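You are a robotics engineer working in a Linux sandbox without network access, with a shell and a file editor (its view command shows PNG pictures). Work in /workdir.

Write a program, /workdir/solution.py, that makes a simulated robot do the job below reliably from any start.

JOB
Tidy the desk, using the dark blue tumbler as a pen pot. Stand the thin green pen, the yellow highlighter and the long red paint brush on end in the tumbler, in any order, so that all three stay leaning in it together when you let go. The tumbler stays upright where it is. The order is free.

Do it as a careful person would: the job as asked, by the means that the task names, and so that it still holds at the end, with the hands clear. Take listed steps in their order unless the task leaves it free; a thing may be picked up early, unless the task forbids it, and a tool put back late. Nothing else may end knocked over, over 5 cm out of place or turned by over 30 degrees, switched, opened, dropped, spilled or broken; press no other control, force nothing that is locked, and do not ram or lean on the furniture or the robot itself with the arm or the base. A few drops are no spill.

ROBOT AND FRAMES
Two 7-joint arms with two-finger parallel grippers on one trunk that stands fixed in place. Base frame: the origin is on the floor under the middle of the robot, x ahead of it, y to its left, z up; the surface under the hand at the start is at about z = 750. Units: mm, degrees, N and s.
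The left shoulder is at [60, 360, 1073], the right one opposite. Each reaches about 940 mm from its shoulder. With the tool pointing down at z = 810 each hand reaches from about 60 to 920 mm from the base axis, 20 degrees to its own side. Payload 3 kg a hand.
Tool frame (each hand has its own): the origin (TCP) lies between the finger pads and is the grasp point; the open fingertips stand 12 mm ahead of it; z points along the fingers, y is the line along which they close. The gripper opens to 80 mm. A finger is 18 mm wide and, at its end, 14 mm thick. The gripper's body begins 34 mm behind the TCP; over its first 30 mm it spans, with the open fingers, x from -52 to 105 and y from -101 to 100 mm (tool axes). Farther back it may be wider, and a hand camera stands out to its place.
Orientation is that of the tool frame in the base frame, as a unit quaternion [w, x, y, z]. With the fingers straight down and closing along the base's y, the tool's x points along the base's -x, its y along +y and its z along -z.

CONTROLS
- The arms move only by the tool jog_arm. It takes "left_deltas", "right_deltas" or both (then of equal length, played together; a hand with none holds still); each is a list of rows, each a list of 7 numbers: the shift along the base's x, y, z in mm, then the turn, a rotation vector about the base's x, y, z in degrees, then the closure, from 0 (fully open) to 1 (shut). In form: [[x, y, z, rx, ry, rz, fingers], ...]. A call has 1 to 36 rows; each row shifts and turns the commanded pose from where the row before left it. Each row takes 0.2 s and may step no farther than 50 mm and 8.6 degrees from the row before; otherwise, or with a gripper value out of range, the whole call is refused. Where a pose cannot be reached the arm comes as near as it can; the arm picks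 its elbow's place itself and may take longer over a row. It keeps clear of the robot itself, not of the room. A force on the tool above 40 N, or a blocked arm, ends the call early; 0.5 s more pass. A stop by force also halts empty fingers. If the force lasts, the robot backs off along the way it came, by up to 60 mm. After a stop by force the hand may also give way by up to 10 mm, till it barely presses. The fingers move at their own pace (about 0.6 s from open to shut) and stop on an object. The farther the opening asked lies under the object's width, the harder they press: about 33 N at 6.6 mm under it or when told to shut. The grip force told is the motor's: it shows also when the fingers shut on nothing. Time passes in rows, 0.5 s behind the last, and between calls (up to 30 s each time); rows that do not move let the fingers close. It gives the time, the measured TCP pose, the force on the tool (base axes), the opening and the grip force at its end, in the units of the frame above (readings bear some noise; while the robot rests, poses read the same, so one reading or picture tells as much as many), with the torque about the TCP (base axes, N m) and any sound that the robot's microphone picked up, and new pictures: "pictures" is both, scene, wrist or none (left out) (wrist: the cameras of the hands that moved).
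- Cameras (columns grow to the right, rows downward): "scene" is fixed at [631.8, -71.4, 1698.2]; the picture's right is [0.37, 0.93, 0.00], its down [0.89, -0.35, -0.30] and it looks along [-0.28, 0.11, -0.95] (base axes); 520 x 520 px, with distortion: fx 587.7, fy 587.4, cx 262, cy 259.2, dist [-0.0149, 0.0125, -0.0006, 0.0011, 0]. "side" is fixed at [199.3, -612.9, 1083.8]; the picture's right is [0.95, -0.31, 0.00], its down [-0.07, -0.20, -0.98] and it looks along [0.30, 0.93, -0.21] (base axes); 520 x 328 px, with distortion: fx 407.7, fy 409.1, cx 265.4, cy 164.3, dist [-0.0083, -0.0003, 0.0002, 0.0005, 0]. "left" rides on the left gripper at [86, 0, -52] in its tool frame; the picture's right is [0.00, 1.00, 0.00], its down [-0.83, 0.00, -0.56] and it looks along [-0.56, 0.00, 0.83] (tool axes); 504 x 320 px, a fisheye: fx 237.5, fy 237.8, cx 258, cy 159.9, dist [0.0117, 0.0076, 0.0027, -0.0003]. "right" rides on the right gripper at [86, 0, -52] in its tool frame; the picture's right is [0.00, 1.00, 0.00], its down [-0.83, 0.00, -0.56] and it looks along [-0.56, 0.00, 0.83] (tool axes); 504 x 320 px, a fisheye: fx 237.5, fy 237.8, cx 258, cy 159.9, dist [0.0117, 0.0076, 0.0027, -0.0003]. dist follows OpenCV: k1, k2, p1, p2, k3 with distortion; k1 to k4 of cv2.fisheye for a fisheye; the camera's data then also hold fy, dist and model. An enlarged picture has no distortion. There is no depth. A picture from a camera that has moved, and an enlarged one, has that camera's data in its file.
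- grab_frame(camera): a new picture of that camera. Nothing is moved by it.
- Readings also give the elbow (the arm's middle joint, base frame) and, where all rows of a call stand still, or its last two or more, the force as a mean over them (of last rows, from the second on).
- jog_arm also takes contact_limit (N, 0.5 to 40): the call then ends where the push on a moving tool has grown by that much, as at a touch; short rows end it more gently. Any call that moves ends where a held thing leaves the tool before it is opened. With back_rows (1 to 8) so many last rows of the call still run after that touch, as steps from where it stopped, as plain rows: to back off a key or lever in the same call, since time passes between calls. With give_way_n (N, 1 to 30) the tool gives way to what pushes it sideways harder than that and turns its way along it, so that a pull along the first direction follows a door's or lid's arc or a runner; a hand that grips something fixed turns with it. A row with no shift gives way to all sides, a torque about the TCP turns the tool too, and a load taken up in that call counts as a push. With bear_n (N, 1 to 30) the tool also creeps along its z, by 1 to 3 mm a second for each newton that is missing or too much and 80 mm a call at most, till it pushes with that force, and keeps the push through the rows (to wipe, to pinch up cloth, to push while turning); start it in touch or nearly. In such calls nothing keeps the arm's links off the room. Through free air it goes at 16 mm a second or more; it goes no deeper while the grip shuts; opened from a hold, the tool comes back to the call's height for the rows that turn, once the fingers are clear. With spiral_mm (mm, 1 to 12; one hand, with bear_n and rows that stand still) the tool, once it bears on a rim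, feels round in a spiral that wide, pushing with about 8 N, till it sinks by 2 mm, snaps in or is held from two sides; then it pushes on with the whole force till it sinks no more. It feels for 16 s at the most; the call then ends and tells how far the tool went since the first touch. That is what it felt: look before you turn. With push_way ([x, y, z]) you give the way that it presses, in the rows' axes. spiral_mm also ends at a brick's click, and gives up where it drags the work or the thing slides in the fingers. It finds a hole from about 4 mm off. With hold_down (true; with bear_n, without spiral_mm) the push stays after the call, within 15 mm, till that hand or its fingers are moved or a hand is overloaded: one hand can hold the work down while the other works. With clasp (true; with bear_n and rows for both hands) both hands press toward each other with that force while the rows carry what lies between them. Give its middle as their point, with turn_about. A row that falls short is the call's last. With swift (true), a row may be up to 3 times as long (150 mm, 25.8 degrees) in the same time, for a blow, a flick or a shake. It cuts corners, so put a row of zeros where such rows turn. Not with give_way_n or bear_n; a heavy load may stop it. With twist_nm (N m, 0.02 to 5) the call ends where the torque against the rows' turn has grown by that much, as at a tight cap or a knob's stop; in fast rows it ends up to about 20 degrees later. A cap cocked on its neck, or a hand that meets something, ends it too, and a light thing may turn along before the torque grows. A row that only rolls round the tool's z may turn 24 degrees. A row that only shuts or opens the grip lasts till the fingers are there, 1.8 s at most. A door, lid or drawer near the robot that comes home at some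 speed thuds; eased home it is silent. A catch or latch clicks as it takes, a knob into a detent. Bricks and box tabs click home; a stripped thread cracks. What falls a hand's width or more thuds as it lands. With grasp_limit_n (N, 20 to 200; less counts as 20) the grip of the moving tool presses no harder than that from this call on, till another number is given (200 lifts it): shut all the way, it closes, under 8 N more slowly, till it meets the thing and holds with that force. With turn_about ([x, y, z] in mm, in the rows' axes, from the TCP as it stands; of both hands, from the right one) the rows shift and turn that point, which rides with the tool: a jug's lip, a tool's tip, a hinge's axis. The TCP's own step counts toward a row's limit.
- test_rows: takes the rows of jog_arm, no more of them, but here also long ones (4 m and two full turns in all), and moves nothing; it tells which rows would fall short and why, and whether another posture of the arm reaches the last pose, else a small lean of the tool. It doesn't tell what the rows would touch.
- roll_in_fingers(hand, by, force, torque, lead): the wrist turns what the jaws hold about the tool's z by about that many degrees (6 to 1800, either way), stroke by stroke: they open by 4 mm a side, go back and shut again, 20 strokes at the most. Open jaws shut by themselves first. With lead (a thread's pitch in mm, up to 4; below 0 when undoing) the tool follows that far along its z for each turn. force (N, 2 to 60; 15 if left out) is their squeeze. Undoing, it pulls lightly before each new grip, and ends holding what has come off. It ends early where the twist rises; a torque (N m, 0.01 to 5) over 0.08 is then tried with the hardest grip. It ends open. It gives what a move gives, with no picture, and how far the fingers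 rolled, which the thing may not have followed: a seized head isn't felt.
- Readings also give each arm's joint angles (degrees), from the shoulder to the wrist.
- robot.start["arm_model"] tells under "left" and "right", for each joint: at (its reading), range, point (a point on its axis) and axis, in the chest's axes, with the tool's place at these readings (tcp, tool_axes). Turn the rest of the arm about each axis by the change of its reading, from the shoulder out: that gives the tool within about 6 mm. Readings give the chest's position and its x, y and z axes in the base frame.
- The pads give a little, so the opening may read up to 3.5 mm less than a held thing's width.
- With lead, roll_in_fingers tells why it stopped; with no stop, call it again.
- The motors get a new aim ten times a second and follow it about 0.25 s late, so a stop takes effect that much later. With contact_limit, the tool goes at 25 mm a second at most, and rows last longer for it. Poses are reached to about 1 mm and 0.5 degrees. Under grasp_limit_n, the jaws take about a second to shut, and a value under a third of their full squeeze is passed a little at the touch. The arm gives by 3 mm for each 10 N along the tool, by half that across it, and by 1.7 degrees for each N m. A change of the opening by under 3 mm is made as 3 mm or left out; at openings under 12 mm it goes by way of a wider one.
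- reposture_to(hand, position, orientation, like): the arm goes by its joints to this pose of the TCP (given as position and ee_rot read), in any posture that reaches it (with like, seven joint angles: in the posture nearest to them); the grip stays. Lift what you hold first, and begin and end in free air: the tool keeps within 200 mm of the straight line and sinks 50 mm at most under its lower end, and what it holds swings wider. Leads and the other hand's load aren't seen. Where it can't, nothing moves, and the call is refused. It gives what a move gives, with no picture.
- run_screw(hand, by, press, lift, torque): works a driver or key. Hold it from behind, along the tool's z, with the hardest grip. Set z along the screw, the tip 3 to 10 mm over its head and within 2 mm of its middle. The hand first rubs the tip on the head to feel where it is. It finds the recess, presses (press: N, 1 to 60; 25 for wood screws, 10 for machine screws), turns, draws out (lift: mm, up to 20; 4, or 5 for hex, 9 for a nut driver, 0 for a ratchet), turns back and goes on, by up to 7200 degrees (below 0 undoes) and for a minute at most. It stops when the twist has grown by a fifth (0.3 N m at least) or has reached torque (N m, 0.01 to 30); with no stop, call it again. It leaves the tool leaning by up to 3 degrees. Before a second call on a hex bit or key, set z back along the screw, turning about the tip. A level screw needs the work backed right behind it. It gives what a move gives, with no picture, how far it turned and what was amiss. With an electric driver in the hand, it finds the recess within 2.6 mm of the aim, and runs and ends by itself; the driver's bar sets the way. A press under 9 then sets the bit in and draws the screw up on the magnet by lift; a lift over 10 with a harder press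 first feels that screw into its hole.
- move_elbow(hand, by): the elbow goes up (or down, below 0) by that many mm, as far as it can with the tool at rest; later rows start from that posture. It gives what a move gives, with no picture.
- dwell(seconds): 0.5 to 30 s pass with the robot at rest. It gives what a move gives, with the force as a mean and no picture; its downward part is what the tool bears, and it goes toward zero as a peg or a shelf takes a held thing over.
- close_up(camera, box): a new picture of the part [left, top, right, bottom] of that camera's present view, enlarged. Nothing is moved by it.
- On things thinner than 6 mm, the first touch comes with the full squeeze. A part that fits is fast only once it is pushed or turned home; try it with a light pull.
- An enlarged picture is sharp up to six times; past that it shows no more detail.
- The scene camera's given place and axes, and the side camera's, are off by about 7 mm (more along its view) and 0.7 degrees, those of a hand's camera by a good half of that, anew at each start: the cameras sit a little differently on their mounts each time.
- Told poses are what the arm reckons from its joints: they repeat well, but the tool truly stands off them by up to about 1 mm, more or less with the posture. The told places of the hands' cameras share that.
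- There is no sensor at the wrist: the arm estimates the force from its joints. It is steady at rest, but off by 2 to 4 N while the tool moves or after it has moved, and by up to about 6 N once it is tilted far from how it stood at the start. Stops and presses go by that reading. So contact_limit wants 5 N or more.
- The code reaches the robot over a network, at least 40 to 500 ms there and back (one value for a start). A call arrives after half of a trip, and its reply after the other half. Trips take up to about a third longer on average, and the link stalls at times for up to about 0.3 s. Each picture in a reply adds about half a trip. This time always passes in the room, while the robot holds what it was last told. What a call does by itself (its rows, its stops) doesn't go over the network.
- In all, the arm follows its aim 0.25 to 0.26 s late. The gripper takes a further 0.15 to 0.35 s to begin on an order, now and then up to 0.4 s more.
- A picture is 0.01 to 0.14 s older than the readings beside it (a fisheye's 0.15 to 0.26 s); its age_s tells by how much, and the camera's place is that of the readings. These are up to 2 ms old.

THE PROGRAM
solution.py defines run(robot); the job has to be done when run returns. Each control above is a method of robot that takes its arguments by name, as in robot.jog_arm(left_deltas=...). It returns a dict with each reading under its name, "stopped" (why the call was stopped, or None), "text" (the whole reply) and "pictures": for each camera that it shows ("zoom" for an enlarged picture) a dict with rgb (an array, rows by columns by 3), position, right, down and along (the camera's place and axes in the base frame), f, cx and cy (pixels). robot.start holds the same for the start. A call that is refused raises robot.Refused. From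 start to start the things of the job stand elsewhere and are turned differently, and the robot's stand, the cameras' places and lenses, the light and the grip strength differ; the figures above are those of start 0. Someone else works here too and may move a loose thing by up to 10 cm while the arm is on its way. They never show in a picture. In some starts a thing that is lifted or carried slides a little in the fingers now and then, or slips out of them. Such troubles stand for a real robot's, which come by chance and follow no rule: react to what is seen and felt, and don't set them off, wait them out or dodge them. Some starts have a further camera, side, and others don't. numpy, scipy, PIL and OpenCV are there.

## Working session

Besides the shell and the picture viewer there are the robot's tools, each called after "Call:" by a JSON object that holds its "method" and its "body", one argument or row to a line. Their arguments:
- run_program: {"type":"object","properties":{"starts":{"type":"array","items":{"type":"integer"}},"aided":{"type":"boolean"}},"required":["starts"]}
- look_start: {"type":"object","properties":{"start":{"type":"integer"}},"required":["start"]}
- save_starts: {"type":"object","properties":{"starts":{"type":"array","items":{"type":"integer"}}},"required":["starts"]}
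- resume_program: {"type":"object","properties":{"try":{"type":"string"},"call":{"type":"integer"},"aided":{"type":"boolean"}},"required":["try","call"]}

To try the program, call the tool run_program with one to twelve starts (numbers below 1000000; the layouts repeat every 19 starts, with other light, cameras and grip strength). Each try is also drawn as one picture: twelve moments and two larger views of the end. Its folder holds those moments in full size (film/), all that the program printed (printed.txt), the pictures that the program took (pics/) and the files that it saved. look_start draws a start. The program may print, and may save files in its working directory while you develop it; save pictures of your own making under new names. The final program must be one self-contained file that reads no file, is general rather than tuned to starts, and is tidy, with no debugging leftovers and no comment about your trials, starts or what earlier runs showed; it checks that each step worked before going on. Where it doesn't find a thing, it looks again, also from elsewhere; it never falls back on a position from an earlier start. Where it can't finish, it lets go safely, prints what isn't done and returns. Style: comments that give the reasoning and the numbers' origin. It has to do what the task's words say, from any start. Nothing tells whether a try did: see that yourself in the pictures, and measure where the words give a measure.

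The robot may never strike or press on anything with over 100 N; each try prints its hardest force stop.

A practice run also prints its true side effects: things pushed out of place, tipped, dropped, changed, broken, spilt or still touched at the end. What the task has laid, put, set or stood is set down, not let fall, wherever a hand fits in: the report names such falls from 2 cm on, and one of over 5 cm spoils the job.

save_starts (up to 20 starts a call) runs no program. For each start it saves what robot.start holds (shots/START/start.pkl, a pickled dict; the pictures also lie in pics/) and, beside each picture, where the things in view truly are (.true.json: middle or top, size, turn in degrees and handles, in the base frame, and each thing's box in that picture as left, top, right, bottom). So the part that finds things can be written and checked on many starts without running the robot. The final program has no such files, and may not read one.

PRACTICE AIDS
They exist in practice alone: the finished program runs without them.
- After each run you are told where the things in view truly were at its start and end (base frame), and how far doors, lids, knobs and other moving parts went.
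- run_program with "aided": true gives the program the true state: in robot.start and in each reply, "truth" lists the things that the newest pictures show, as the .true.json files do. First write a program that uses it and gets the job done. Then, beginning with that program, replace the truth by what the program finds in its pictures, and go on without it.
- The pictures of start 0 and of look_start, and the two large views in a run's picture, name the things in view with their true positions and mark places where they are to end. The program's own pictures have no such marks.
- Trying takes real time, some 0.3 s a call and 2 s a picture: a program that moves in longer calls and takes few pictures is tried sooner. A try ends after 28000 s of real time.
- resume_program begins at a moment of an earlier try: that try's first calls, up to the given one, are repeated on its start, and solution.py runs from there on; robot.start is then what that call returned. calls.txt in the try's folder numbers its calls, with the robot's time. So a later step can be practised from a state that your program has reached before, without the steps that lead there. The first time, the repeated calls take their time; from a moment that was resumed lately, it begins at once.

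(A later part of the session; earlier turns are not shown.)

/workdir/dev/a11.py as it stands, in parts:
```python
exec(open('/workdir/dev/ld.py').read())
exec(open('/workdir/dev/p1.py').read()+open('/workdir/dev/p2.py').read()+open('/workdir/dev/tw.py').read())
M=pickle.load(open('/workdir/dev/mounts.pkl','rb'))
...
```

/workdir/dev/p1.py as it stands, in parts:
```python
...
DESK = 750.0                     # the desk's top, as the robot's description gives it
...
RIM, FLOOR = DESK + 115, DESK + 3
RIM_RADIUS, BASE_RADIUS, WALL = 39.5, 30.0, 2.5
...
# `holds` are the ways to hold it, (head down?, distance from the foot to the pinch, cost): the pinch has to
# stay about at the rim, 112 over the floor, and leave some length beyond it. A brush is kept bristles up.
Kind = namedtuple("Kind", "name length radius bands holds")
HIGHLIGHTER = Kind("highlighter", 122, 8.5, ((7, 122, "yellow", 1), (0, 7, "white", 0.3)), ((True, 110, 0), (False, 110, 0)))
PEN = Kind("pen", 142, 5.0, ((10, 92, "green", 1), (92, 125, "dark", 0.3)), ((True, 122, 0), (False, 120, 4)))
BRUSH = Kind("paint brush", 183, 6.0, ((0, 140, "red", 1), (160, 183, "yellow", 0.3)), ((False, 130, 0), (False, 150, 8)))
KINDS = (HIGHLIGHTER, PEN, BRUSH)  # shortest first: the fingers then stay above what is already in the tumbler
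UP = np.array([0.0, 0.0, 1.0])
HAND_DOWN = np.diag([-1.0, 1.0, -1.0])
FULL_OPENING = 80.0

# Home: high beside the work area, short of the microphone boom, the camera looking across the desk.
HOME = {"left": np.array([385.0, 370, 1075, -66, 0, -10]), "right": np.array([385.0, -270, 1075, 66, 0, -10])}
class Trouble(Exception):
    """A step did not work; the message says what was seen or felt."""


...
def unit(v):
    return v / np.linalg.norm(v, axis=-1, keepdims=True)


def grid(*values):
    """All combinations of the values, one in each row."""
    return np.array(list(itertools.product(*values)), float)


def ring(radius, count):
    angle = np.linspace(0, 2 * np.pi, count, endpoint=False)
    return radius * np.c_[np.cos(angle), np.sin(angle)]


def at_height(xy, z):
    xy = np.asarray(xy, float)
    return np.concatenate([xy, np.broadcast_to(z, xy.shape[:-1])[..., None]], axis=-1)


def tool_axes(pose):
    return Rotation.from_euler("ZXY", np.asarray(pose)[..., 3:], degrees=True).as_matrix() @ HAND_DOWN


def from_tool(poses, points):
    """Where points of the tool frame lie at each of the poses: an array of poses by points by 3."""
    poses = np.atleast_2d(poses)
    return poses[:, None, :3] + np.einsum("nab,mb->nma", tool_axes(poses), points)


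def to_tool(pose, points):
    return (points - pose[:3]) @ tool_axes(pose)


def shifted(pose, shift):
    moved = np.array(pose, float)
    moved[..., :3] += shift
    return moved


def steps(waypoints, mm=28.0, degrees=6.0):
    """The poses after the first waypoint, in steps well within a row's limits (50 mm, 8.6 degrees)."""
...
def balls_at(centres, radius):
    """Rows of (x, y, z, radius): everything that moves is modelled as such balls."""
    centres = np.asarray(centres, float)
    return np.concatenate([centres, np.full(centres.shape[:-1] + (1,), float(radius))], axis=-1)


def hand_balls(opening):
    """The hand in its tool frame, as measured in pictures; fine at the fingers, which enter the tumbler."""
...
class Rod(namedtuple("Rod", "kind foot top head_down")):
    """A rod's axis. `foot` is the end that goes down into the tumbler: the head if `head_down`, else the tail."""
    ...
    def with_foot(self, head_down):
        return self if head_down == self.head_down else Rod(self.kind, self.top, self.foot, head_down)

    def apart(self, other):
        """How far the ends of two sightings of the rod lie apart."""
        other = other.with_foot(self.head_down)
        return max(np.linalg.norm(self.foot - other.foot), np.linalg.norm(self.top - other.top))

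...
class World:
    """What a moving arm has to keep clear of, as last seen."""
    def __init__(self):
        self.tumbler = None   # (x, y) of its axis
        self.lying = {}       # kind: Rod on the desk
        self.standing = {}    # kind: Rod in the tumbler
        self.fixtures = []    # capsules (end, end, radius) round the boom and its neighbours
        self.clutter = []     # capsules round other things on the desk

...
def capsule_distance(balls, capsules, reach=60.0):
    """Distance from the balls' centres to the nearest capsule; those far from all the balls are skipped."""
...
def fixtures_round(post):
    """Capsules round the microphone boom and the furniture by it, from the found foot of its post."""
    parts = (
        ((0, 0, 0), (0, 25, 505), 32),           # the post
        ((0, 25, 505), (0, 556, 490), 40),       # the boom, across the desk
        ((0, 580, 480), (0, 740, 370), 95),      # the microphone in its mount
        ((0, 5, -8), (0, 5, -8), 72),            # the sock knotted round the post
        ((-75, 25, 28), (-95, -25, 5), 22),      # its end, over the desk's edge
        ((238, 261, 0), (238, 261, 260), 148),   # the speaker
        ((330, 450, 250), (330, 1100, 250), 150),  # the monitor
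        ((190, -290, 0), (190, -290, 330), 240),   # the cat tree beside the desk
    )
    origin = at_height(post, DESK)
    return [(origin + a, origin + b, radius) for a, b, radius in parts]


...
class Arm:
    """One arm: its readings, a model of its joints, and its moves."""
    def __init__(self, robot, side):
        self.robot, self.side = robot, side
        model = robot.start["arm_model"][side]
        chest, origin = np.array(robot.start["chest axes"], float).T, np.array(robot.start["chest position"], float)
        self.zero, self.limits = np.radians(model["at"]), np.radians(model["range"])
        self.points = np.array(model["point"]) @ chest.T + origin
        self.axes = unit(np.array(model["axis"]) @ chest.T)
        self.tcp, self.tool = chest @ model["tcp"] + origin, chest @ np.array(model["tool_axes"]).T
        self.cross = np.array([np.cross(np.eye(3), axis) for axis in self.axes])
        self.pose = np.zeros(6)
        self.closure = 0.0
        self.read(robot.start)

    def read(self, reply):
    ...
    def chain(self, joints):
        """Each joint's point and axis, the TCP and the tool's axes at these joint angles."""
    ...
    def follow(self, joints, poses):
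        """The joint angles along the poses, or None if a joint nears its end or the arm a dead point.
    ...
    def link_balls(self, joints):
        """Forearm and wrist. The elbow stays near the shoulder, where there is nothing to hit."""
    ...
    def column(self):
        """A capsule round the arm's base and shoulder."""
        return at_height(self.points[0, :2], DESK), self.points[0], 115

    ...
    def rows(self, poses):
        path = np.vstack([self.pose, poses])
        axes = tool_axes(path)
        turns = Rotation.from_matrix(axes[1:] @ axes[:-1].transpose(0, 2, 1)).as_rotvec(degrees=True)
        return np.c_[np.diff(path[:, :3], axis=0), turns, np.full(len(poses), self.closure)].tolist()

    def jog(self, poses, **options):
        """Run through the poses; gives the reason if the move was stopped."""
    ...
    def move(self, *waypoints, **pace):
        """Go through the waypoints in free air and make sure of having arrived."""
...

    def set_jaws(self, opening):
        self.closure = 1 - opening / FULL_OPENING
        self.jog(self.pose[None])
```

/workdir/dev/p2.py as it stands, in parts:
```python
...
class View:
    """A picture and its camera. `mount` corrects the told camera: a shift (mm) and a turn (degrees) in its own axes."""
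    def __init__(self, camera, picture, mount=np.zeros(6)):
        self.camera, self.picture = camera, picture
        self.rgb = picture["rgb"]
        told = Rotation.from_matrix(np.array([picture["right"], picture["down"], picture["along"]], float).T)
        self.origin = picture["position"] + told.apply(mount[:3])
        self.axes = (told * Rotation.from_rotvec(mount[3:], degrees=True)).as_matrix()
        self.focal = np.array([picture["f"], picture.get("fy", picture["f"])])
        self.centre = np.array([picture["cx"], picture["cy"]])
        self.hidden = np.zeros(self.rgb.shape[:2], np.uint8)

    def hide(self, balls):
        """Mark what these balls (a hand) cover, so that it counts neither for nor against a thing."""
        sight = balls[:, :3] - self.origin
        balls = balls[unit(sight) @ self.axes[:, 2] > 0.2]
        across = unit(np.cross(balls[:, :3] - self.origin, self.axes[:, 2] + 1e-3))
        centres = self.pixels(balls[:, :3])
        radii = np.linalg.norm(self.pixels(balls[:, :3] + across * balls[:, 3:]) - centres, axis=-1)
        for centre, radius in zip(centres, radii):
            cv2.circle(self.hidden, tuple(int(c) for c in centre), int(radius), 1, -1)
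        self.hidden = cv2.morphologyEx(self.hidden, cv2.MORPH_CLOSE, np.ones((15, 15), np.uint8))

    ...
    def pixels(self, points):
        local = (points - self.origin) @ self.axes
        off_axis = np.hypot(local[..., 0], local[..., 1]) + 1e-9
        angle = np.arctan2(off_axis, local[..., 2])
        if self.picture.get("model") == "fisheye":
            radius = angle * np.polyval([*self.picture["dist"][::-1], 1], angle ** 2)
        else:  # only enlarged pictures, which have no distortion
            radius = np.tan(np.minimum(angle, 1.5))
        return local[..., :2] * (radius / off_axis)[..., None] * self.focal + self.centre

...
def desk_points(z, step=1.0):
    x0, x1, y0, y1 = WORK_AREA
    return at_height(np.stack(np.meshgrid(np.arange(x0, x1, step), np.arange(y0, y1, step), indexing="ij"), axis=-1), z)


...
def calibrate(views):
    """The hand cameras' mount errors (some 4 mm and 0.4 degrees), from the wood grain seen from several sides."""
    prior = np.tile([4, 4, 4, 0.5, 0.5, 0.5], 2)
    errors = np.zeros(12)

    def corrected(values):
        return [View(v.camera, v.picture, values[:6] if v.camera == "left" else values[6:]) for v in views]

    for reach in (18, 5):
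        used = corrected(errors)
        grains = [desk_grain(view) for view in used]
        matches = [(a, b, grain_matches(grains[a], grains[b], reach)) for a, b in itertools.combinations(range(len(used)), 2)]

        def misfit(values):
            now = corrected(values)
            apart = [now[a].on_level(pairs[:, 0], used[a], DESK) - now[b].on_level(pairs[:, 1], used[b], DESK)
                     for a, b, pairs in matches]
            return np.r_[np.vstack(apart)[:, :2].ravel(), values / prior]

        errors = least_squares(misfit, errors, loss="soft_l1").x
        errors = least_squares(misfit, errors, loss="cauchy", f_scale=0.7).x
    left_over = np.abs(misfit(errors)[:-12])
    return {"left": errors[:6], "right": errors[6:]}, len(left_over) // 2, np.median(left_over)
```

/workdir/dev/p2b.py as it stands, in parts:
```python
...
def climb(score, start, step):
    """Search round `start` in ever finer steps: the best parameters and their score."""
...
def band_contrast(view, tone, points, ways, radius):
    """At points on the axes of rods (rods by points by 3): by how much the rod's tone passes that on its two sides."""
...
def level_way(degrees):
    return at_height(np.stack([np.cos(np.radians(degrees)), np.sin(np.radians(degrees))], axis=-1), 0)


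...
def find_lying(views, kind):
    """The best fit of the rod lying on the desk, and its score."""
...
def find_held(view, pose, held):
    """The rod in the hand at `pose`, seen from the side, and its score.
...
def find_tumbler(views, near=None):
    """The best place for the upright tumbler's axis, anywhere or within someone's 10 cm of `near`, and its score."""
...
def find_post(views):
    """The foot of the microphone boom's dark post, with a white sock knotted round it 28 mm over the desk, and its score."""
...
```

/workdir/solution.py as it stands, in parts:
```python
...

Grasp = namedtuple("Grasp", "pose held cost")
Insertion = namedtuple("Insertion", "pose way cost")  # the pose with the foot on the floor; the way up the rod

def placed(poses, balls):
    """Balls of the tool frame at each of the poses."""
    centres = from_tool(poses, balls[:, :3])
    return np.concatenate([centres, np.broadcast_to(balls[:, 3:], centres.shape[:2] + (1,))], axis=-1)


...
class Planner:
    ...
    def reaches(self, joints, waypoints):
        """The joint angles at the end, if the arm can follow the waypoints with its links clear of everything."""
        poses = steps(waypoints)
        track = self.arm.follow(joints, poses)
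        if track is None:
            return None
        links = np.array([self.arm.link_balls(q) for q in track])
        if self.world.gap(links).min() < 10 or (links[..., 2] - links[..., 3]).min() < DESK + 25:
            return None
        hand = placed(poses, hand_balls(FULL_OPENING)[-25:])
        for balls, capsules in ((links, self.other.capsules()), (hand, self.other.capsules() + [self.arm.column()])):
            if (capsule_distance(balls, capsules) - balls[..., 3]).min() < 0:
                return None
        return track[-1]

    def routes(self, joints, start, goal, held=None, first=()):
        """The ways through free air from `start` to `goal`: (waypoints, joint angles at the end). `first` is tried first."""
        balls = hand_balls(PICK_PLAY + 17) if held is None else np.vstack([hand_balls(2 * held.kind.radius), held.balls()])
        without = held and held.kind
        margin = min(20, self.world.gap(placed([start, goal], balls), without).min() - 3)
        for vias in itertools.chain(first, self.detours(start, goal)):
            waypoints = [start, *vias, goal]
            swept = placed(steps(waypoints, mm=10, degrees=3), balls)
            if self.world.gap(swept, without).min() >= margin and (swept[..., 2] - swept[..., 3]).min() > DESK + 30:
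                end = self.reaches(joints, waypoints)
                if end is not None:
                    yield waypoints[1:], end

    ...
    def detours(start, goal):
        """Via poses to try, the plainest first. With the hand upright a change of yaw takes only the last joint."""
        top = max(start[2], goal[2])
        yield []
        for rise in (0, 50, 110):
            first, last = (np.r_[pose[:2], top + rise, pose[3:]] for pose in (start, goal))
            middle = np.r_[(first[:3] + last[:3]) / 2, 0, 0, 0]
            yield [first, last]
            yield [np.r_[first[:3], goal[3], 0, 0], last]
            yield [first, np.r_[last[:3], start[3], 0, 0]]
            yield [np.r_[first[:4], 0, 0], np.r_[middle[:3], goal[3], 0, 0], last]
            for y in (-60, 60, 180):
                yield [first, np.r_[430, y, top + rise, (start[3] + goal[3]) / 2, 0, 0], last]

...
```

```bash
cd /workdir && python3 - <<'EOF'
s=open('dev/p2.py').read()
s=s.replace('''        self.centre = np.array([picture["cx"], picture["cy"]])
''','''        self.fisheye = picture.get("model") == "fisheye"
        self.centre = np.array([picture["cx"], picture["cy"]]) - 0.5 * self.fisheye  # told from the first pixel's corner
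''').replace('if self.picture.get("model") == "fisheye":','if self.fisheye:')
open('dev/p2.py','w').write(s)
s=open('dev/p1.py').read()
s=s.replace("((True, 122, 0), (False, 120, 4)))","((True, 122, 0), (True, 114, 10)))").replace("A brush is kept bristles up.","The pen goes in point down\n# and the brush bristles up.")
s=s.replace('''        ((330, 450, 250),''','''        ((-215, 628, 5), (-155, 628, 5), 42),    # the mouse
        ((330, 450, 250),''')
open('dev/p1.py','w').write(s)
EOF
cat >> dev/p2b.py <<'EOF'


def find_standing(views, kind, tumbler, before=None):
    """The rod standing in the tumbler, and about how many mm of it the views show between them.

    Only its upper part shows, which tells little of where its foot is: that is drawn to where it was `before`."""
    def place(trials):
        feet = at_height(tumbler + trials[:, :2], FLOOR)
        return feet, unit(at_height(tumbler + trials[:, 2:], RIM) - feet)

    def score(trials, head_down):
        feet, ways = place(trials)
        total = 0
        for view, band in itertools.product(views, kind.bands):
            begin, end, tone, weight = band
            inside = np.arange(begin + 1, end, 2.5)
            along = np.r_[inside, begin - np.array([1, 3.5, 6]), end + np.array([1, 3.5, 6])]
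            height = kind.length - along if head_down else along
            own, height = (np.arange(len(along)) < len(inside))[height > 50], height[height > 50]
            if not own.any():
                continue
            points = feet[:, None] + height[:, None] * ways[:, None]
            sight = view.origin - points
            at_rim = points[..., :2] + sight[..., :2] * ((RIM - points[..., 2]) / sight[..., 2])[..., None]
            shows = (points[..., 2] > RIM) | (np.linalg.norm(at_rim - tumbler, axis=-1) < RIM_RADIUS - 4)
            contrast = band_contrast(view, tone, points, ways, kind.radius)
            gain = np.where(own, contrast - 0.15, -np.maximum(contrast, 0) * (band is kind.bands[0]))
            total = total + 2.5 * min(2 * weight, 1) * np.nansum(gain * shows, axis=1)
        outside = (shortfall(BASE_RADIUS - WALL / 2 - kind.radius, np.linalg.norm(trials[:, :2], axis=1))
                   + shortfall(RIM_RADIUS - kind.radius, np.linalg.norm(trials[:, 2:], axis=1)))
        drawn = np.linalg.norm(feet - before.foot, axis=1) if before else 0
        return total - 3 * outside - 0.2 * drawn

    bottoms = np.vstack([ring(0, 1), ring(17, 8)])
    mouths = np.vstack([ring(radius, int(1.5 * radius) + 1) for radius in range(0, 33, 4)])
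    trials = np.array([(*bottom, *mouth) for bottom in bottoms for mouth in mouths])
    fits = []
    for head_down in (before.head_down,) if before else (False, True):
        values, most = climb(lambda t: score(t, head_down), trials[score(trials, head_down).argmax()], (4, 4, 1.5, 1.5))
        (foot,), (way,) = place(values[None])
        fits.append((Rod(kind, foot, foot + kind.length * way, head_down), most))
    return max(fits, key=lambda fit: fit[1])


def find_clutter(views):
    """Capsules over the wallet, 14 high: whatever is red and much too broad for the brush."""
    points = desk_points(DESK + 7, 2.0)
    red = np.any([view.tone("red", points) > 0.35 for view in views], axis=0).astype(np.uint8)
    red = cv2.morphologyEx(red, cv2.MORPH_OPEN, cv2.getStructuringElement(cv2.MORPH_ELLIPSE, (21, 21)))
    capsules = []
    for outline in cv2.findContours(red, cv2.RETR_EXTERNAL, cv2.CHAIN_APPROX_SIMPLE)[0]:
        a, b, c, d = at_height(2 * cv2.boxPoints(cv2.minAreaRect(outline))[:, ::-1] + points[0, 0, :2], DESK + 7)
        capsules += [(a + share * (d - a), b + share * (c - b), 8) for share in np.linspace(0, 1, 8)]
    return capsules
EOF
cat > dev/p3.py <<'EOF'


# ---------------------------------------------------------------- planning

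YAW_MIDDLE = {"left": -42, "right": 72}  # the yaw at which the last joint is mid-range, over the desk
TILTS = (40, 30, 20)   # of the hand at the pinch; past 40 its body would brush things on the desk
HOVER = 110.0          # over the pinch: the fingertips are level with the rim and the camera sees the whole rod
ENTRY = 40.0           # of the foot over the rim when the hold is measured: clear of the pen's top, 27 over it
DIP = 8.0              # of the foot under the rim when the entry is checked: too little to tip the tumbler over
PICK_PLAY, RELEASE_PLAY = 16.0, 7.0  # how much wider than the rod the jaws stand

Grasp = namedtuple("Grasp", "pose held cost")
# `entry`, `dipped`, `on_line` and `pose` (at the floor) are the poses on the way down; `way` points up the rod.
Insertion = namedtuple("Insertion", "entry dipped on_line pose way cost")
Pick = namedtuple("Pick", "planner grasp route")


def placed(poses, balls):
    """Balls of the tool frame at each of the poses."""
    centres = from_tool(poses, balls[:, :3])
    return np.concatenate([centres, np.broadcast_to(balls[:, 3:], centres.shape[:2] + (1,))], axis=-1)


def lowest(balls):
    return (balls[..., 2] - balls[..., 3]).min(axis=-1)


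def shortfall(value, enough):
    return np.maximum(enough - value, 0)


def bearing(vector):
    return np.degrees(np.arctan2(vector[1], vector[0]))


def wound_near(yaw, near):
    return yaw + 360 * round((near - yaw) / 360)


def tilt_of(held):
    """The pitch of the hand at which the rod in it lies level."""
    return np.degrees(np.arctan2(-held.way[2], -held.way[0]))


def fingertip_depth(pitch):
    """How far the pads' lowest corner (12 ahead of the TCP, 9 to the side) lies under the TCP."""
    return 12 * np.cos(np.radians(pitch)) + 9 * abs(np.sin(np.radians(pitch)))


def grasp_at(rod, reach, tilt, near_yaw, cost=0):
    """Pinch a lying rod `reach` from its foot, with the fingertips on the desk and the hand leaning toward its top."""
    pinch = rod.foot + reach * rod.way
    pose = np.array([*pinch[:2], DESK + fingertip_depth(tilt), wound_near(bearing(rod.way), near_yaw), 0, tilt])
    return Grasp(pose, rod._replace(foot=to_tool(pose, rod.foot), top=to_tool(pose, rod.top)), cost)


def reach_of(grasp):
    return np.linalg.norm((from_tool(grasp.pose, grasp.held.foot[None])[0, 0] - grasp.pose[:3])[:2])


def retreat(pose):
    """The way out after letting go: the fingers draw back along themselves, where there is room for them, then rise."""
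    back = shifted(pose, -70 * tool_axes(pose)[:, 2])
    return [back, shifted(back, 60 * UP)]


class Planner:
    """Finds grasps, insertions and routes for one arm while the other stands still and watches."""

    def __init__(self, arm, other, world):
        self.arm, self.other, self.world = arm, other, world

    def reaches(self, joints, waypoints):
        """The joint angles at the end, if the arm can follow the waypoints with its links clear of everything."""
        poses = steps(waypoints)
        track = self.arm.follow(joints, poses)
        if track is None:
            return None
        links = np.array([self.arm.link_balls(q) for q in track])
        if self.world.gap(links).min() < 10 or lowest(links).min() < DESK + 25:
            return None
        hand = placed(poses, hand_balls(FULL_OPENING))
        for balls, capsules in ((links, self.other.capsules()), (hand, self.other.capsules() + [self.arm.column()])):
            if (capsule_distance(balls, capsules) - balls[..., 3]).min() < 0:
                return None
        return track[-1]

    def routes(self, joints, start, goal, held=None, first=()):
        """The ways through free air from `start` to `goal`: (waypoints, joint angles at the end). `first` is tried first."""
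        balls = hand_balls(self.arm.opening) if held is None else np.vstack([hand_balls(2 * held.kind.radius), held.balls()])
        without = held and held.kind
        ends = placed([start, goal], balls)
        margin = min(25, self.world.gap(ends, without).min() - 4)
        level = min(DESK + 60, lowest(ends).min() - 4)
        for vias in itertools.chain(first, self.detours(start, goal)):
            waypoints = [start, *vias, goal]
            swept = placed(steps(waypoints, mm=10, degrees=3), balls)
            if lowest(swept).min() > level and self.world.gap(swept, without).min() > margin:
                end = self.reaches(joints, waypoints)
                if end is not None:
                    yield waypoints[1:], end

    def route(self, joints, start, goal, held=None):
        return next(self.routes(joints, start, goal, held), None)

    def route_back(self, trail, joints):
        """A route to the start of the `trail` of waypoints. A short cut can leave the shoulder wound up, far from
        the `joints` it started with; then the arm goes back the way it came."""
        best, least = None, np.inf
        for waypoints, end in self.routes(self.arm.joints, self.arm.pose, trail[0], first=([], trail[:0:-1])):
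            wound = np.degrees(np.abs(end - joints).max())
            if wound < least:
                best, least = waypoints, wound
            if least < 20:
                break
        return best

    @staticmethod
    def detours(start, goal):
        """Via poses to try, the plainest first. With the hand upright a change of yaw takes only the last joint."""
        top = max(start[2], goal[2])
        yield []
        for rise in (0, 50, 110):
            first, last = (np.r_[pose[:2], top + rise, pose[3:]] for pose in (start, goal))
            yield [first, last]
            yield [np.r_[first[:3], goal[3], 0, 0], last]
            yield [first, np.r_[last[:3], start[3], 0, 0]]
            yield [np.r_[first[:4], 0, 0], np.r_[(first[:3] + last[:3]) / 2, goal[3], 0, 0], last]
            for y in (-60, 60, 180):
                yield [first, np.r_[430, y, top + rise, (start[3] + goal[3]) / 2, 0, 0], last]

    def descent_gap(self, pose, kind):
        """How close the open hand comes to anything but this rod on its way down to `pose`."""
        descent = steps([shifted(pose, HOVER * UP), pose], mm=10)
        return self.world.gap(placed(descent, hand_balls(2 * kind.radius + PICK_PLAY)), kind).min()

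    def grasps(self, rod, holds, tilts):
        """The ways to pinch a lying rod that leave the hand clear, with either winding of the wrist."""
        middle = YAW_MIDDLE[self.arm.side]
        for (head_down, reach, cost), tilt in itertools.product(holds, tilts):
            grasp = grasp_at(rod.with_foot(head_down), reach, tilt, middle)
            gap = self.descent_gap(grasp.pose, rod.kind)
            for yaw in grasp.pose[3] + np.array([0, -360, 360]):
                if gap > 3 and abs(yaw - middle) < 200:
                    yield Grasp(np.r_[grasp.pose[:3], yaw, 0, tilt], grasp.held,
                                cost + 0.5 * abs(tilts[0] - tilt) + 2 * shortfall(gap, 12))

    def approach(self, pose, held=None):
        """A route to the hover pose over `pose` from which the arm can go on down, and the joint angles there."""
        hover = shifted(pose, HOVER * UP)
        found = self.route(self.arm.joints, self.arm.pose, hover, held)
        return found if found and self.reaches(found[1], [hover, pose]) is not None else None

    def mouth(self, kind):
        """The place in the tumbler's mouth that is farthest from the rim and from the tops of the rods in it."""
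        spots = self.world.tumbler + np.vstack([ring(radius, 2 * radius + 1) for radius in range(0, 22, 3)])
        probes = np.stack([at_height(spots, RIM + height) for height in (-DIP, 0, 10, 20, 30)], axis=1)
        return spots[self.world.gap(balls_at(probes, kind.radius), kind, hollow=True).argmax()]

    def lines(self, kind):
        """The best lines for a rod from the tumbler's floor up: their feet, directions and costs."""
        spots = self.world.tumbler + np.vstack([ring(0, 1), ring(7, 6), ring(13, 12), ring(18, 12), ring(22, 12)])
        feet = at_height(np.repeat(spots, len(spots), axis=0), FLOOR)
        ways = unit(at_height(np.tile(spots, (len(spots), 1)), RIM) - feet)
        lean = np.degrees(np.arccos(ways[:, 2]))
        room = self.world.gap(balls_at(feet[:, None] + np.arange(kind.radius, 190, 8)[:, None] * ways[:, None], kind.radius),
                              kind, hollow=True)
        # At a lean of 10 degrees none of the three can balance on its end, so it comes to rest against the rim.
        cost = 3 * shortfall(room, 7) + 2 * shortfall(lean, 10) + 2 * shortfall(16, lean)
        best = np.argsort(cost)[:100]
        return feet[best], ways[best], cost[best]

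    def insertions(self, held):
        """For each yaw that shows the hand's side to the watching camera, the best way down into the tumbler."""
        kind, world = held.kind, self.world
        feet, ways, line_cost = self.lines(kind)
        mouth = self.mouth(kind)
        hand = hand_balls(2 * kind.radius + RELEASE_PLAY)
        side_on = bearing(world.tumbler - self.other.pose[:2]) + (90 if self.arm.side == "right" else -90)
        for aside in (0, -16, 16, -32, 32, -48, 48):
            local = Rotation.from_euler("z", -side_on - aside, degrees=True).apply(ways)
            poses = np.c_[feet, np.full(len(feet), side_on + aside), np.degrees(np.arctan2(-local[:, 1], local[:, 2])),
                          tilt_of(held) - 90 + np.degrees(np.arcsin(local[:, 0]))]
            poses[:, :3] -= tool_axes(poses) @ held.foot
            gap = lowest(placed(poses, hand)) - DESK - 8
            for rise in (0, 10, 22, 45, 80):
                gap = np.minimum(gap, world.gap(placed(shifted(poses, rise * ways), hand), kind, hollow=True))
            cost = line_cost + 4 * shortfall(gap, 8) + 0.3 * np.abs(poses[:, 4]) + 0.1 * abs(aside)
            i = np.where(gap > 2, cost, np.inf).argmin()
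            if gap[i] > 2:
                entry, dipped = (shifted(poses[i], at_height(mouth, RIM + height) - feet[i]) for height in (ENTRY, -DIP))
                on_line = shifted(poses[i], ways[i] * (RIM - 25 - FLOOR))
                yield Insertion(entry, dipped, on_line, poses[i], ways[i], cost[i])

    def delivery(self, joints, start, held):
        """A route from `start` to an insertion that the arm can see through: (waypoints, insertion), or None."""
        for insertion in sorted(self.insertions(held), key=lambda i: i.cost + 0.1 * abs(i.entry[3] - start[3])):
            way_out = retreat(insertion.pose)
            if self.world.gap(placed(way_out, hand_balls(2 * held.kind.radius + RELEASE_PLAY)), held.kind).min() > 5:
                found = self.route(joints, start, insertion.entry, held)
                if found and self.reaches(found[1], [*insertion[:4], *way_out]) is not None:
                    return found[0], insertion
        return None

    def put_down(self, held, away_from=None):
        """A route to the hover pose over a clear spot of the desk, at which the rod can be pinched well: (waypoints, pose)."""
        kind, pitch = held.kind, np.clip(tilt_of(held), -10, TILTS[0])
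        options = []
        # The bare wood between the desk's edges, the mat and the post, measured from the post.
        for x, y, turn in grid((-290, -240, -190, -140), (130, 180, 230, 280, 330), np.arange(-180, 180, 30)):
            middle, way = at_height(self.world.post + (x, y), DESK + kind.radius), level_way(turn)
            rod = Rod(kind, middle - kind.length / 2 * way, middle + kind.length / 2 * way, held.head_down)
            pose = np.array([0, 0, 0, wound_near(turn, YAW_MIDDLE[self.arm.side]), 0, pitch])
            pose[:3] = middle - tool_axes(pose) @ held.middle
            pose[2] += shortfall(lowest(placed(pose, np.vstack([hand_balls(FULL_OPENING), held.balls()])))[0], DESK)
            if self.world.gap(rod.balls(), kind) > 30 and not (away_from and rod.apart(away_from) < 50):
                options.append((np.linalg.norm(pose[:2] - self.arm.pose[:2]) + abs(pose[3] - self.arm.pose[3]), rod, pose))
        for _, rod, pose in sorted(options, key=lambda option: option[0]):
            if self.descent_gap(pose, kind) > 12 and self.is_handy(rod):
                found = self.approach(pose, held)
                if found:
                    return found[0], pose
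        return None

    def is_handy(self, rod):
        """Whether an arm coming straight from its home could pinch a rod lying so, at the full tilt and with room."""
        for planner in (self, Planner(self.other, self.arm, self.world)):
            arm = planner.arm
            for grasp in planner.grasps(rod, rod.kind.holds, TILTS[:1]):
                poses = steps([HOME[arm.side], shifted(grasp.pose, HOVER * UP), grasp.pose])
                if grasp.cost == 0 and abs(grasp.pose[3] - YAW_MIDDLE[arm.side]) < 90 and arm.follow(arm.home_joints, poses) is not None:
                    return True
        return False


def ranked_grasps(planners, rod, holds, tilts):
    options = [(grasp, planner) for planner in planners for grasp in planner.grasps(rod, holds, tilts)]
    return sorted(options, key=lambda option: option[0].cost)


def pick_for_tumbler(planners, rod):
    """The cheapest pick, over both arms, from which the rod can go straight into the tumbler; None if there is none."""
    best, least = None, np.inf
    for grasp, planner in ranked_grasps(planners, rod, rod.kind.holds, TILTS):
        if best and grasp.cost > best.grasp.cost + 8:
            break
        approach = planner.approach(grasp.pose)
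        delivery = approach and planner.delivery(approach[1], approach[0][-1], grasp.held)
        if delivery:
            carry = np.abs(np.diff([approach[0][-1], *delivery[0]], axis=0)).sum(axis=0)
            cost = grasp.cost + delivery[1].cost + 0.02 * carry[:3].sum() + 0.05 * carry[3]
            if cost < least:
                best, least = Pick(planner, grasp, approach[0]), cost
    return best


def pick_for_shifting(planners, rod):
    """A pick with the hand about upright, which needs the least room, anywhere along the rod's middle."""
    holds = [(head_down, rod.kind.length * share, 40 * abs(share - 0.5)) for head_down in (False, True) for share in (0.5, 0.3, 0.7)]
    for grasp, planner in ranked_grasps(planners, rod, holds, (0, 15, 30)):
        approach = planner.approach(grasp.pose)
        if approach:
            return Pick(planner, grasp, approach[0])
    return None
EOF
cat > dev/p4.py <<'EOF'


# ---------------------------------------------------------------- the job

# Places from which a hand's camera sees the desk from other sides than at home. They are 60 mm over the tallest
# thing (the brush in the tumbler) and stay short of the boom.
LOOKOUTS = {"left": ((400, 210, 1010, 0, 0, 5), (430, 120, 1010, -150, 0, 25), (420, 160, 1010, -90, 0, -15)),
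            "right": ((400, -110, 1010, 0, 0, 5), (430, -20, 1010, 150, 0, 25), (420, -60, 1010, 90, 0, -15))}
CAMERA_AT, CAMERA_SLANT = np.array([[86.0, 0, -52]]), 34.0  # in the tool frame; its view's angle to the fingers

# The least scores that count as a sighting: about half of what a clear view gives.
SURE_LYING, SURE_HELD, SURE_STANDING, SURE_TUMBLER, SURE_POST = 0.3, 0.25, 10.0, 0.3, 0.15
TOUCH = 7.0    # N; the force reading drifts by up to 4 while the arm moves
EMPTY = 4.0    # jaws that shut to less than this hold nothing: the pen reads 7.5 at the least
ERRANDS = 14   # three do it if nothing slips or is moved


class Job:
    def __init__(self, robot):
        self.robot, self.world = robot, World()
        left, right = self.arms = Arm(robot, "left"), Arm(robot, "right")
        self.planners = Planner(left, right, self.world), Planner(right, left, self.world)
        self.mounts = {"left": np.zeros(6), "right": np.zeros(6)}
        self.held = None   # the Rod in the working hand, in its tool frame
        self.trail = []    # the working arm's waypoints through free air since it left home

    # ------------------------------------------------------------ looking

    def look(self, arm, half_angle=None):
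        """A picture from a hand's camera; with `half_angle` (radians), only its middle, enlarged."""
        if half_angle:
            lens = self.robot.start["pictures"][arm.side]
            half = min(half_angle * lens["f"], 140)
            box = [round(lens[centre] + side * half) for side in (-1, 1) for centre in ("cx", "cy")]
            picture = self.robot.close_up(camera=arm.side, box=box)["pictures"]["zoom"]
        else:
            picture = self.robot.grab_frame(camera=arm.side)["pictures"][arm.side]
        view = View(arm.side, picture, self.mounts[arm.side])
        view.hide(placed(arm.pose, hand_balls(arm.opening))[0])
        return view

    def watch(self, arm):
        """Turn a hand at its home toward the tumbler and take a close picture of it and the space over it."""
        target = at_height(self.world.tumbler, RIM + 25)
        pose = np.r_[HOME[arm.side][:3], bearing(target - HOME[arm.side][:3]), 0, 0]
        for _ in range(3):
            sight = target - from_tool(pose, CAMERA_AT)[0, 0]
            pose[5] = CAMERA_SLANT - np.degrees(np.arccos(-unit(sight)[2]))
        if np.abs(pose - arm.pose).max() > 2:
            arm.move(pose)
        return self.look(arm, np.arctan(150 / np.linalg.norm(sight)))

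    def lookout_views(self, planner):
        """Pictures from one arm's lookouts; it ends at home."""
        arm, views = planner.arm, []
        self.trail, joints = [HOME[arm.side]], arm.joints
        for pose in np.array(LOOKOUTS[arm.side], float):
            found = planner.route(arm.joints, arm.pose, pose)
            if found:
                self.travel(arm, found[0])
                views.append(self.look(arm))
        self.go_back(planner, joints)
        return views

    def prepare(self):
        """Bring both hands home, calibrate their cameras and find the boom."""
        for arm in self.arms:
            # A hand may start right beside the boom, so it first draws straight back.
            arm.move(np.r_[min(arm.pose[0], HOME[arm.side][0]), arm.pose[1:]], HOME[arm.side])
            arm.home_joints = arm.joints
        views = [self.look(arm) for arm in self.arms]
        for planner in self.planners:
            views += self.lookout_views(planner)
        self.mounts = calibrate(views)
        for view in views:
            view.correct(self.mounts[view.camera])
        self.world.post, score = find_post(views)
        if score < SURE_POST:
            raise Trouble("the microphone boom was not found, so there is no telling where the arms are safe")
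        self.world.fixtures = fixtures_round(self.world.post)

    def take_stock(self):
        """With both hands at home, find the tumbler and every rod afresh; what is missing is sought from the lookouts."""
        world, before = self.world, self.world.standing
        was_at = world.tumbler
        views = [self.look(arm) for arm in self.arms]
        further = (self.lookout_views(planner) for planner in self.planners)
        centre, score = find_tumbler(views)
        while score < SURE_TUMBLER:
            more = next(further, None)
            if more is None:
                world.standing = {}
                raise GivenUp("the tumbler was not found standing upright")
            centre, score = find_tumbler(more)
        world.tumbler = centre
        close = [self.watch(arm) for arm in self.arms]
        world.tumbler, _ = find_tumbler(close, centre)
        world.clutter = find_clutter(views)
        lying, standing = {}, {}
        while True:
            for kind in KINDS:
                if kind not in lying and kind not in standing:
                    rod, score = find_lying(views, kind)
                    if score > SURE_LYING:
                        lying[kind] = rod
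                        continue
                    earlier = before[kind].moved(at_height(world.tumbler - was_at, 0)) if kind in before else None
                    rod, score = find_standing(close, kind, world.tumbler, earlier)
                    if score > SURE_STANDING:
                        standing[kind] = rod
            views = next(further, None) if len(lying) + len(standing) < len(KINDS) else None
            if views is None:
                break
            close += views
        world.lying, world.standing = lying, standing

    def tumbler_stays(self, planner, view):
        """Whether the watching hand's picture shows the tumbler where it was; if it has moved, it is found anew."""
        world = self.world
        centre, score = find_tumbler([view], world.tumbler)
        if score > SURE_TUMBLER and np.linalg.norm(centre - world.tumbler) < 7:
            return True
        views = [self.look(planner.other), self.look(planner.arm)]
        centre, score = find_tumbler(views[:1])
        if score < SURE_TUMBLER:
            raise Trouble("the tumbler can't be seen")
        shift, world.tumbler = centre - world.tumbler, centre
        views[0] = self.watch(planner.other)
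        world.tumbler, _ = find_tumbler(views, centre)
        for kind, rod in world.standing.items():
            world.standing[kind], _ = find_standing(views, kind, world.tumbler, rod.moved(at_height(shift, 0)))
        return False

    # ------------------------------------------------------------ moving

    def travel(self, arm, waypoints):
        for waypoint in waypoints:
            self.trail.append(waypoint)
        arm.move(*waypoints)

    def go_back(self, planner, joints):
        route = planner.route_back(self.trail, joints)
        if route is None:
            raise GivenUp(f"no free way home for the {planner.arm.side} hand")
        planner.arm.move(*route)

    def pick(self, planner, grasp):
        """From the hover pose: go down on the rod, looking at each stage since it may be moved, pinch it and lift it."""
        arm, kind, world = planner.arm, grasp.held.kind, self.world
        reach, tilt = reach_of(grasp), grasp.pose[5]

        def sighted(leeway):
            view = self.look(arm)
            rod, score = find_lying([view], kind)
            if score < SURE_LYING or rod.apart(world.lying[kind]) > leeway:
                raise Trouble(f"the {kind.name} is not where it was seen")
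            world.lying[kind] = rod
            return grasp_at(rod.with_foot(grasp.held.head_down), reach, tilt, arm.pose[3])

        try:
            grasp = sighted(25)
            if planner.descent_gap(grasp.pose, kind) < 1:
                raise Trouble(f"no room for the hand at the {kind.name}")
            arm.move(shifted(grasp.pose, HOVER * UP))
            if arm.feel(shifted(grasp.pose, 24 * UP), 5):  # the fingertips stop short of the thickest rod's top
                raise Trouble(f"the hand met something over the {kind.name}")
            grasp = sighted(12)
            arm.move(shifted(grasp.pose, 24 * UP))
            arm.set_down(grasp.pose, UP)
            if arm.pose[2] > grasp.pose[2] + 5.5:  # the mat is 3 thick
                raise Trouble(f"the fingers landed on something beside the {kind.name}")
            grasp = sighted(5)
            arm.set_jaws(0)
            if not EMPTY < arm.opening < 2 * kind.radius + 5:
                arm.set_jaws(2 * kind.radius + PICK_PLAY)
                raise Trouble(f"the jaws did not shut on the {kind.name}")
            rod = world.lying.pop(kind).with_foot(grasp.held.head_down)
            foot, top = to_tool(arm.pose, np.array([rod.foot, rod.top])) * (1, 0, 1)  # the jaws have centred it
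            self.held = rod._replace(foot=foot, top=top)
        finally:
            arm.move(np.r_[arm.pose[:2], grasp.pose[2] + HOVER, arm.pose[3:]])

    def hold_stays(self, planner):
        """Whether the watching camera shows the tumbler and the rod in the hand as they were planned for."""
        arm, kind = planner.arm, self.held.kind
        if arm.opening < EMPTY:
            raise Trouble(f"the {kind.name} slipped out of the fingers")
        view = self.watch(planner.other)
        if not self.tumbler_stays(planner, view):
            return False
        held, score = find_held(view, arm.pose, self.held)
        if score < SURE_HELD:
            raise Trouble(f"the {kind.name} can't be seen in the hand")
        if np.linalg.norm(held.foot - self.held.foot) < 4:
            return True
        self.held = held
        return False

    def enter(self, planner):
        """Carry the rod over the tumbler and dip its foot into the mouth; gives the insertion to go on with.

        A foot that lands on the rim tips the tumbler with less force than the arm can feel, and the rod may pivot
        in the fingers on its way. So the hold is measured over the mouth, and again once the foot is just inside."""
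        arm = planner.arm
        self.tumbler_stays(planner, self.watch(planner.other))
        for _ in range(6):
            delivery = planner.delivery(arm.joints, arm.pose, self.held)
            if delivery is None:
                raise Trouble(f"no way into the tumbler with the {self.held.kind.name} held as it is")
            route, insertion = delivery
            self.travel(arm, route)
            if self.hold_stays(planner):
                entered = False
                try:
                    entered = not arm.feel(insertion.dipped, 5) and self.hold_stays(planner)
                finally:
                    if not entered:
                        arm.move(insertion.entry)
                if entered:
                    return insertion
        raise Trouble(f"the {self.held.kind.name} did not stay put in the fingers")

    def stand_in_tumbler(self, planner):
        arm, kind = planner.arm, self.held.kind
        insertion = self.enter(planner)
        try:
            if not arm.feel(insertion.on_line, 5):
                arm.set_down(insertion.pose, insertion.way)
            foot, top = from_tool(arm.pose, np.array([self.held.foot, self.held.top]))[0]
            if foot[2] > FLOOR + 12:
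                raise Trouble(f"the {kind.name} met something {foot[2] - FLOOR:.0f} mm over the tumbler's floor")
        except Trouble:
            arm.move(insertion.on_line, insertion.dipped, insertion.entry)
            raise
        arm.set_jaws(2 * kind.radius + RELEASE_PLAY)
        self.world.standing[kind] = self.held._replace(foot=foot, top=top)
        self.held = None
        arm.move(*retreat(arm.pose))

    def lay_down(self, planner, away_from=None):
        """Lay the held rod on a clear spot of the desk, from where it can be pinched anew."""
        arm, kind = planner.arm, self.held.kind
        plan = planner.put_down(self.held, away_from)
        if plan is None:
            raise GivenUp(f"no clear spot for the {kind.name}")
        route, pose = plan
        self.travel(arm, route)
        try:
            arm.set_down(pose, UP)
            arm.set_jaws(2 * kind.radius + PICK_PLAY)
            self.held = None
        finally:
            arm.move(route[-1])

    def choose(self):
        """The next pick, and whether it goes to the tumbler or only to a handier spot of the desk."""
        for rod in self.world.lying.values():
            for chooser in (pick_for_tumbler, pick_for_shifting):
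                pick = chooser(self.planners, rod)
                if pick:
                    return pick, chooser is pick_for_tumbler
        raise GivenUp("what is left on the desk is out of reach or hemmed in")

    def errand(self):
        """Fetch one rod. Whatever goes wrong, the hand ends empty and at home."""
        (planner, grasp, route), to_tumbler = self.choose()
        arm, kind = planner.arm, grasp.held.kind
        self.trail, joints = [arm.pose], arm.joints
        lay_at = self.world.lying[kind]
        try:
            arm.set_jaws(2 * kind.radius + PICK_PLAY)
            self.travel(arm, route)
            self.pick(planner, grasp)
            if to_tumbler:
                self.stand_in_tumbler(planner)
            else:
                self.lay_down(planner, lay_at)
        except Trouble as trouble:
            print(f"{kind.name}: {trouble}")
            self.empty_hand(planner)
        self.go_back(planner, joints)
        arm.set_jaws(FULL_OPENING)

    def empty_hand(self, planner):
        planner.arm.jog(planner.arm.pose[None])  # the jaws take a moment to shut when the rod has gone
        if self.held and planner.arm.opening > EMPTY:
            try:
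                self.lay_down(planner)
            except Trouble as trouble:
                print(trouble)
        self.held = None

    def tidy(self):
        self.prepare()
        self.take_stock()
        for _ in range(ERRANDS):
            if not self.world.lying:
                return
            self.errand()
            self.take_stock()


def run(robot):
    job = Job(robot)
    try:
        job.tidy()
    except (Trouble, GivenUp, robot.Refused) as reason:
        print(f"Stopped: {reason}")
    missing = [kind.name for kind in KINDS if kind not in job.world.standing]
    print(f"Not done; not seen standing in the tumbler: {', '.join(missing)}" if missing else "Done: all three stand in the tumbler.")
EOF
python3 - <<'EOF'
s=open('/workdir/dev/p1.py').read()
s=s.replace('''    """A step did not work; the message says what was seen or felt."""
''','''    """A step did not work, but may on another try; the message says what was seen or felt."""


class GivenUp(Exception):
    """There is no safe way to go on."""
''')
s=s.replace('''    def apart(self, other):''','''    def moved(self, shift):
        return self._replace(foot=self.foot + shift, top=self.top + shift)

    def apart(self, other):''')
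s=s.replace('''        self.fixtures = []    #''','''        self.post = None      # (x, y) of the microphone boom's post
        self.fixtures = []    #''')
s=s.replace('''        self.closure = 0.0
''','''        self.closure = 0.0
        self.home_joints = None
''')
s=s.replace('''    def set_jaws(self''','''    def feel(self, goal, mm):
        """Go slowly toward `goal` in rows of `mm`; tells whether a touch ended the move."""
        stopped = self.jog(steps([self.pose, goal], mm=mm), contact_limit=TOUCH)
        if stopped and self.closure == 1 and "left the tool" in stopped:
            raise Trouble(stopped)
        return bool(stopped)

    def set_down(self, goal, way):
        """Go down against `way` till a touch, expected at `goal`, and ease off; the last bit is felt in short rows."""
        touched = self.feel(shifted(goal, 9 * way), 5) or self.feel(shifted(goal, -5 * way), 0.8)
        if touched:
            self.move(shifted(self.pose, way))

    def set_jaws(self''')
s=s.replace("FULL_OPENING = 80.0\n","FULL_OPENING = 80.0\nTOUCH = 7.0  # N; the force reading drifts by up to 4 while the arm moves\n")
open('/workdir/dev/p1.py','w').write(s)
s=open('/workdir/dev/p4.py').read(); s=s.replace("TOUCH = 7.0    # N; the force reading drifts by up to 4 while the arm moves\n",""); open('/workdir/dev/p4.py','w').write(s)
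s=open('/workdir/dev/p2.py').read()
s=s.replace('''        told = Rotation.from_matrix(np.array([picture["right"], picture["down"], picture["along"]], float).T)
        self.origin = picture["position"] + told.apply(mount[:3])
        self.axes = (told * Rotation.from_rotvec(mount[3:], degrees=True)).as_matrix()
''','''        self.correct(mount)
''').replace('''    def hide(self, balls):''','''    def correct(self, mount):
        told = Rotation.from_matrix(np.array([self.picture[axis] for axis in ("right", "down", "along")], float).T)
        self.origin = self.picture["position"] + told.apply(mount[:3])
        self.axes = (told * Rotation.from_rotvec(mount[3:], degrees=True)).as_matrix()

    def hide(self, balls):''')
s=s.replace('''    left_over = np.abs(misfit(errors)[:-12])
    return {"left": errors[:6], "right": errors[6:]}, len(left_over) // 2, np.median(left_over)''','''    return {"left": errors[:6], "right": errors[6:]}''')
open('/workdir/dev/p2.py','w').write(s)
EOF
cat > dev/rec.py <<'EOF'


# ======== development only: record all replies and the finders' calls
import pickle as _pk, time as _tm
_LOG=[]; _FINDS=[]
class _Rec:
    def __init__(s,r): s._r=r; s.start=r.start; s.Refused=r.Refused; _LOG.append(('start',{},r.start)); s.t=0
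    def __getattr__(s,n):
        f=getattr(s._r,n)
        def g(**k):
            rep=f(**k); _LOG.append((n,k,rep)); s.t=rep.get('time_s',s.t)
            for p in rep.get('pictures',{}).values(): p['call']=len(_LOG)-1
            if rep.get('stopped') and 'as much as was asked' not in rep['stopped'] and 'left the tool' not in rep['stopped']: print(f'   [{len(_LOG)-1} t={s.t}] {n}:',rep['stopped'])
            for l in rep['text'].split('\n'):
                if 'sound' in l or 'heard' in l: print(f'   [{len(_LOG)-1} t={s.t}]',l)
            return rep
        return g
def _plain(a):
    if isinstance(a,View): return ('view',a.picture['call'],np.packbits(a.hidden))
    if isinstance(a,Rod): return ('rod',a.kind.name,a.foot,a.top,a.head_down)
    if isinstance(a,Kind): return ('kind',a.name)
    if type(a) in(list,tuple): return [_plain(b) for b in a]
    return a
def _wrap(n):
    f=globals()[n]
    def g(*a):
        r=f(*a); _FINDS.append((n,len(_LOG)-1,_plain(a),_plain(r))); return r
    globals()[n]=g
for _n in('find_lying','find_held','find_standing','find_tumbler','find_post','calibrate','find_clutter'): _wrap(_n)
_run=run
_print=print
def print(*a): _print(f'[{len(_LOG)-1}]',*[str(x).replace('the commanded pose is now the measured one','') for x in a])
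def run(robot):
    r=_Rec(robot); t=_tm.process_time()
    try: _run(r)
    finally:
        _print('cpu',round(_tm.process_time()-t,1))
        for n,k,rep in _LOG:
            for p in rep.get('pictures',{}).values(): p['rgb']=cv2.imencode('.png',p['rgb'])[1] if p['rgb'].ndim==3 else p['rgb']
        _pk.dump(_LOG,open('log.pkl','wb')); _pk.dump(_FINDS,open('finds.pkl','wb'))
EOF
cat > dev/build.sh <<'EOF'
#!/bin/bash
cd /workdir; cat dev/p1.py dev/p2.py dev/p2b.py dev/p3.py dev/p4.py > solution.py
[ "$1" = rec ] && cat dev/rec.py >> solution.py
python3 -c "import ast;ast.parse(open('solution.py').read())"; wc -l solution.py
EOF
chmod +x dev/build.sh; dev/build.sh rec
```

```text
1301 solution.py
```

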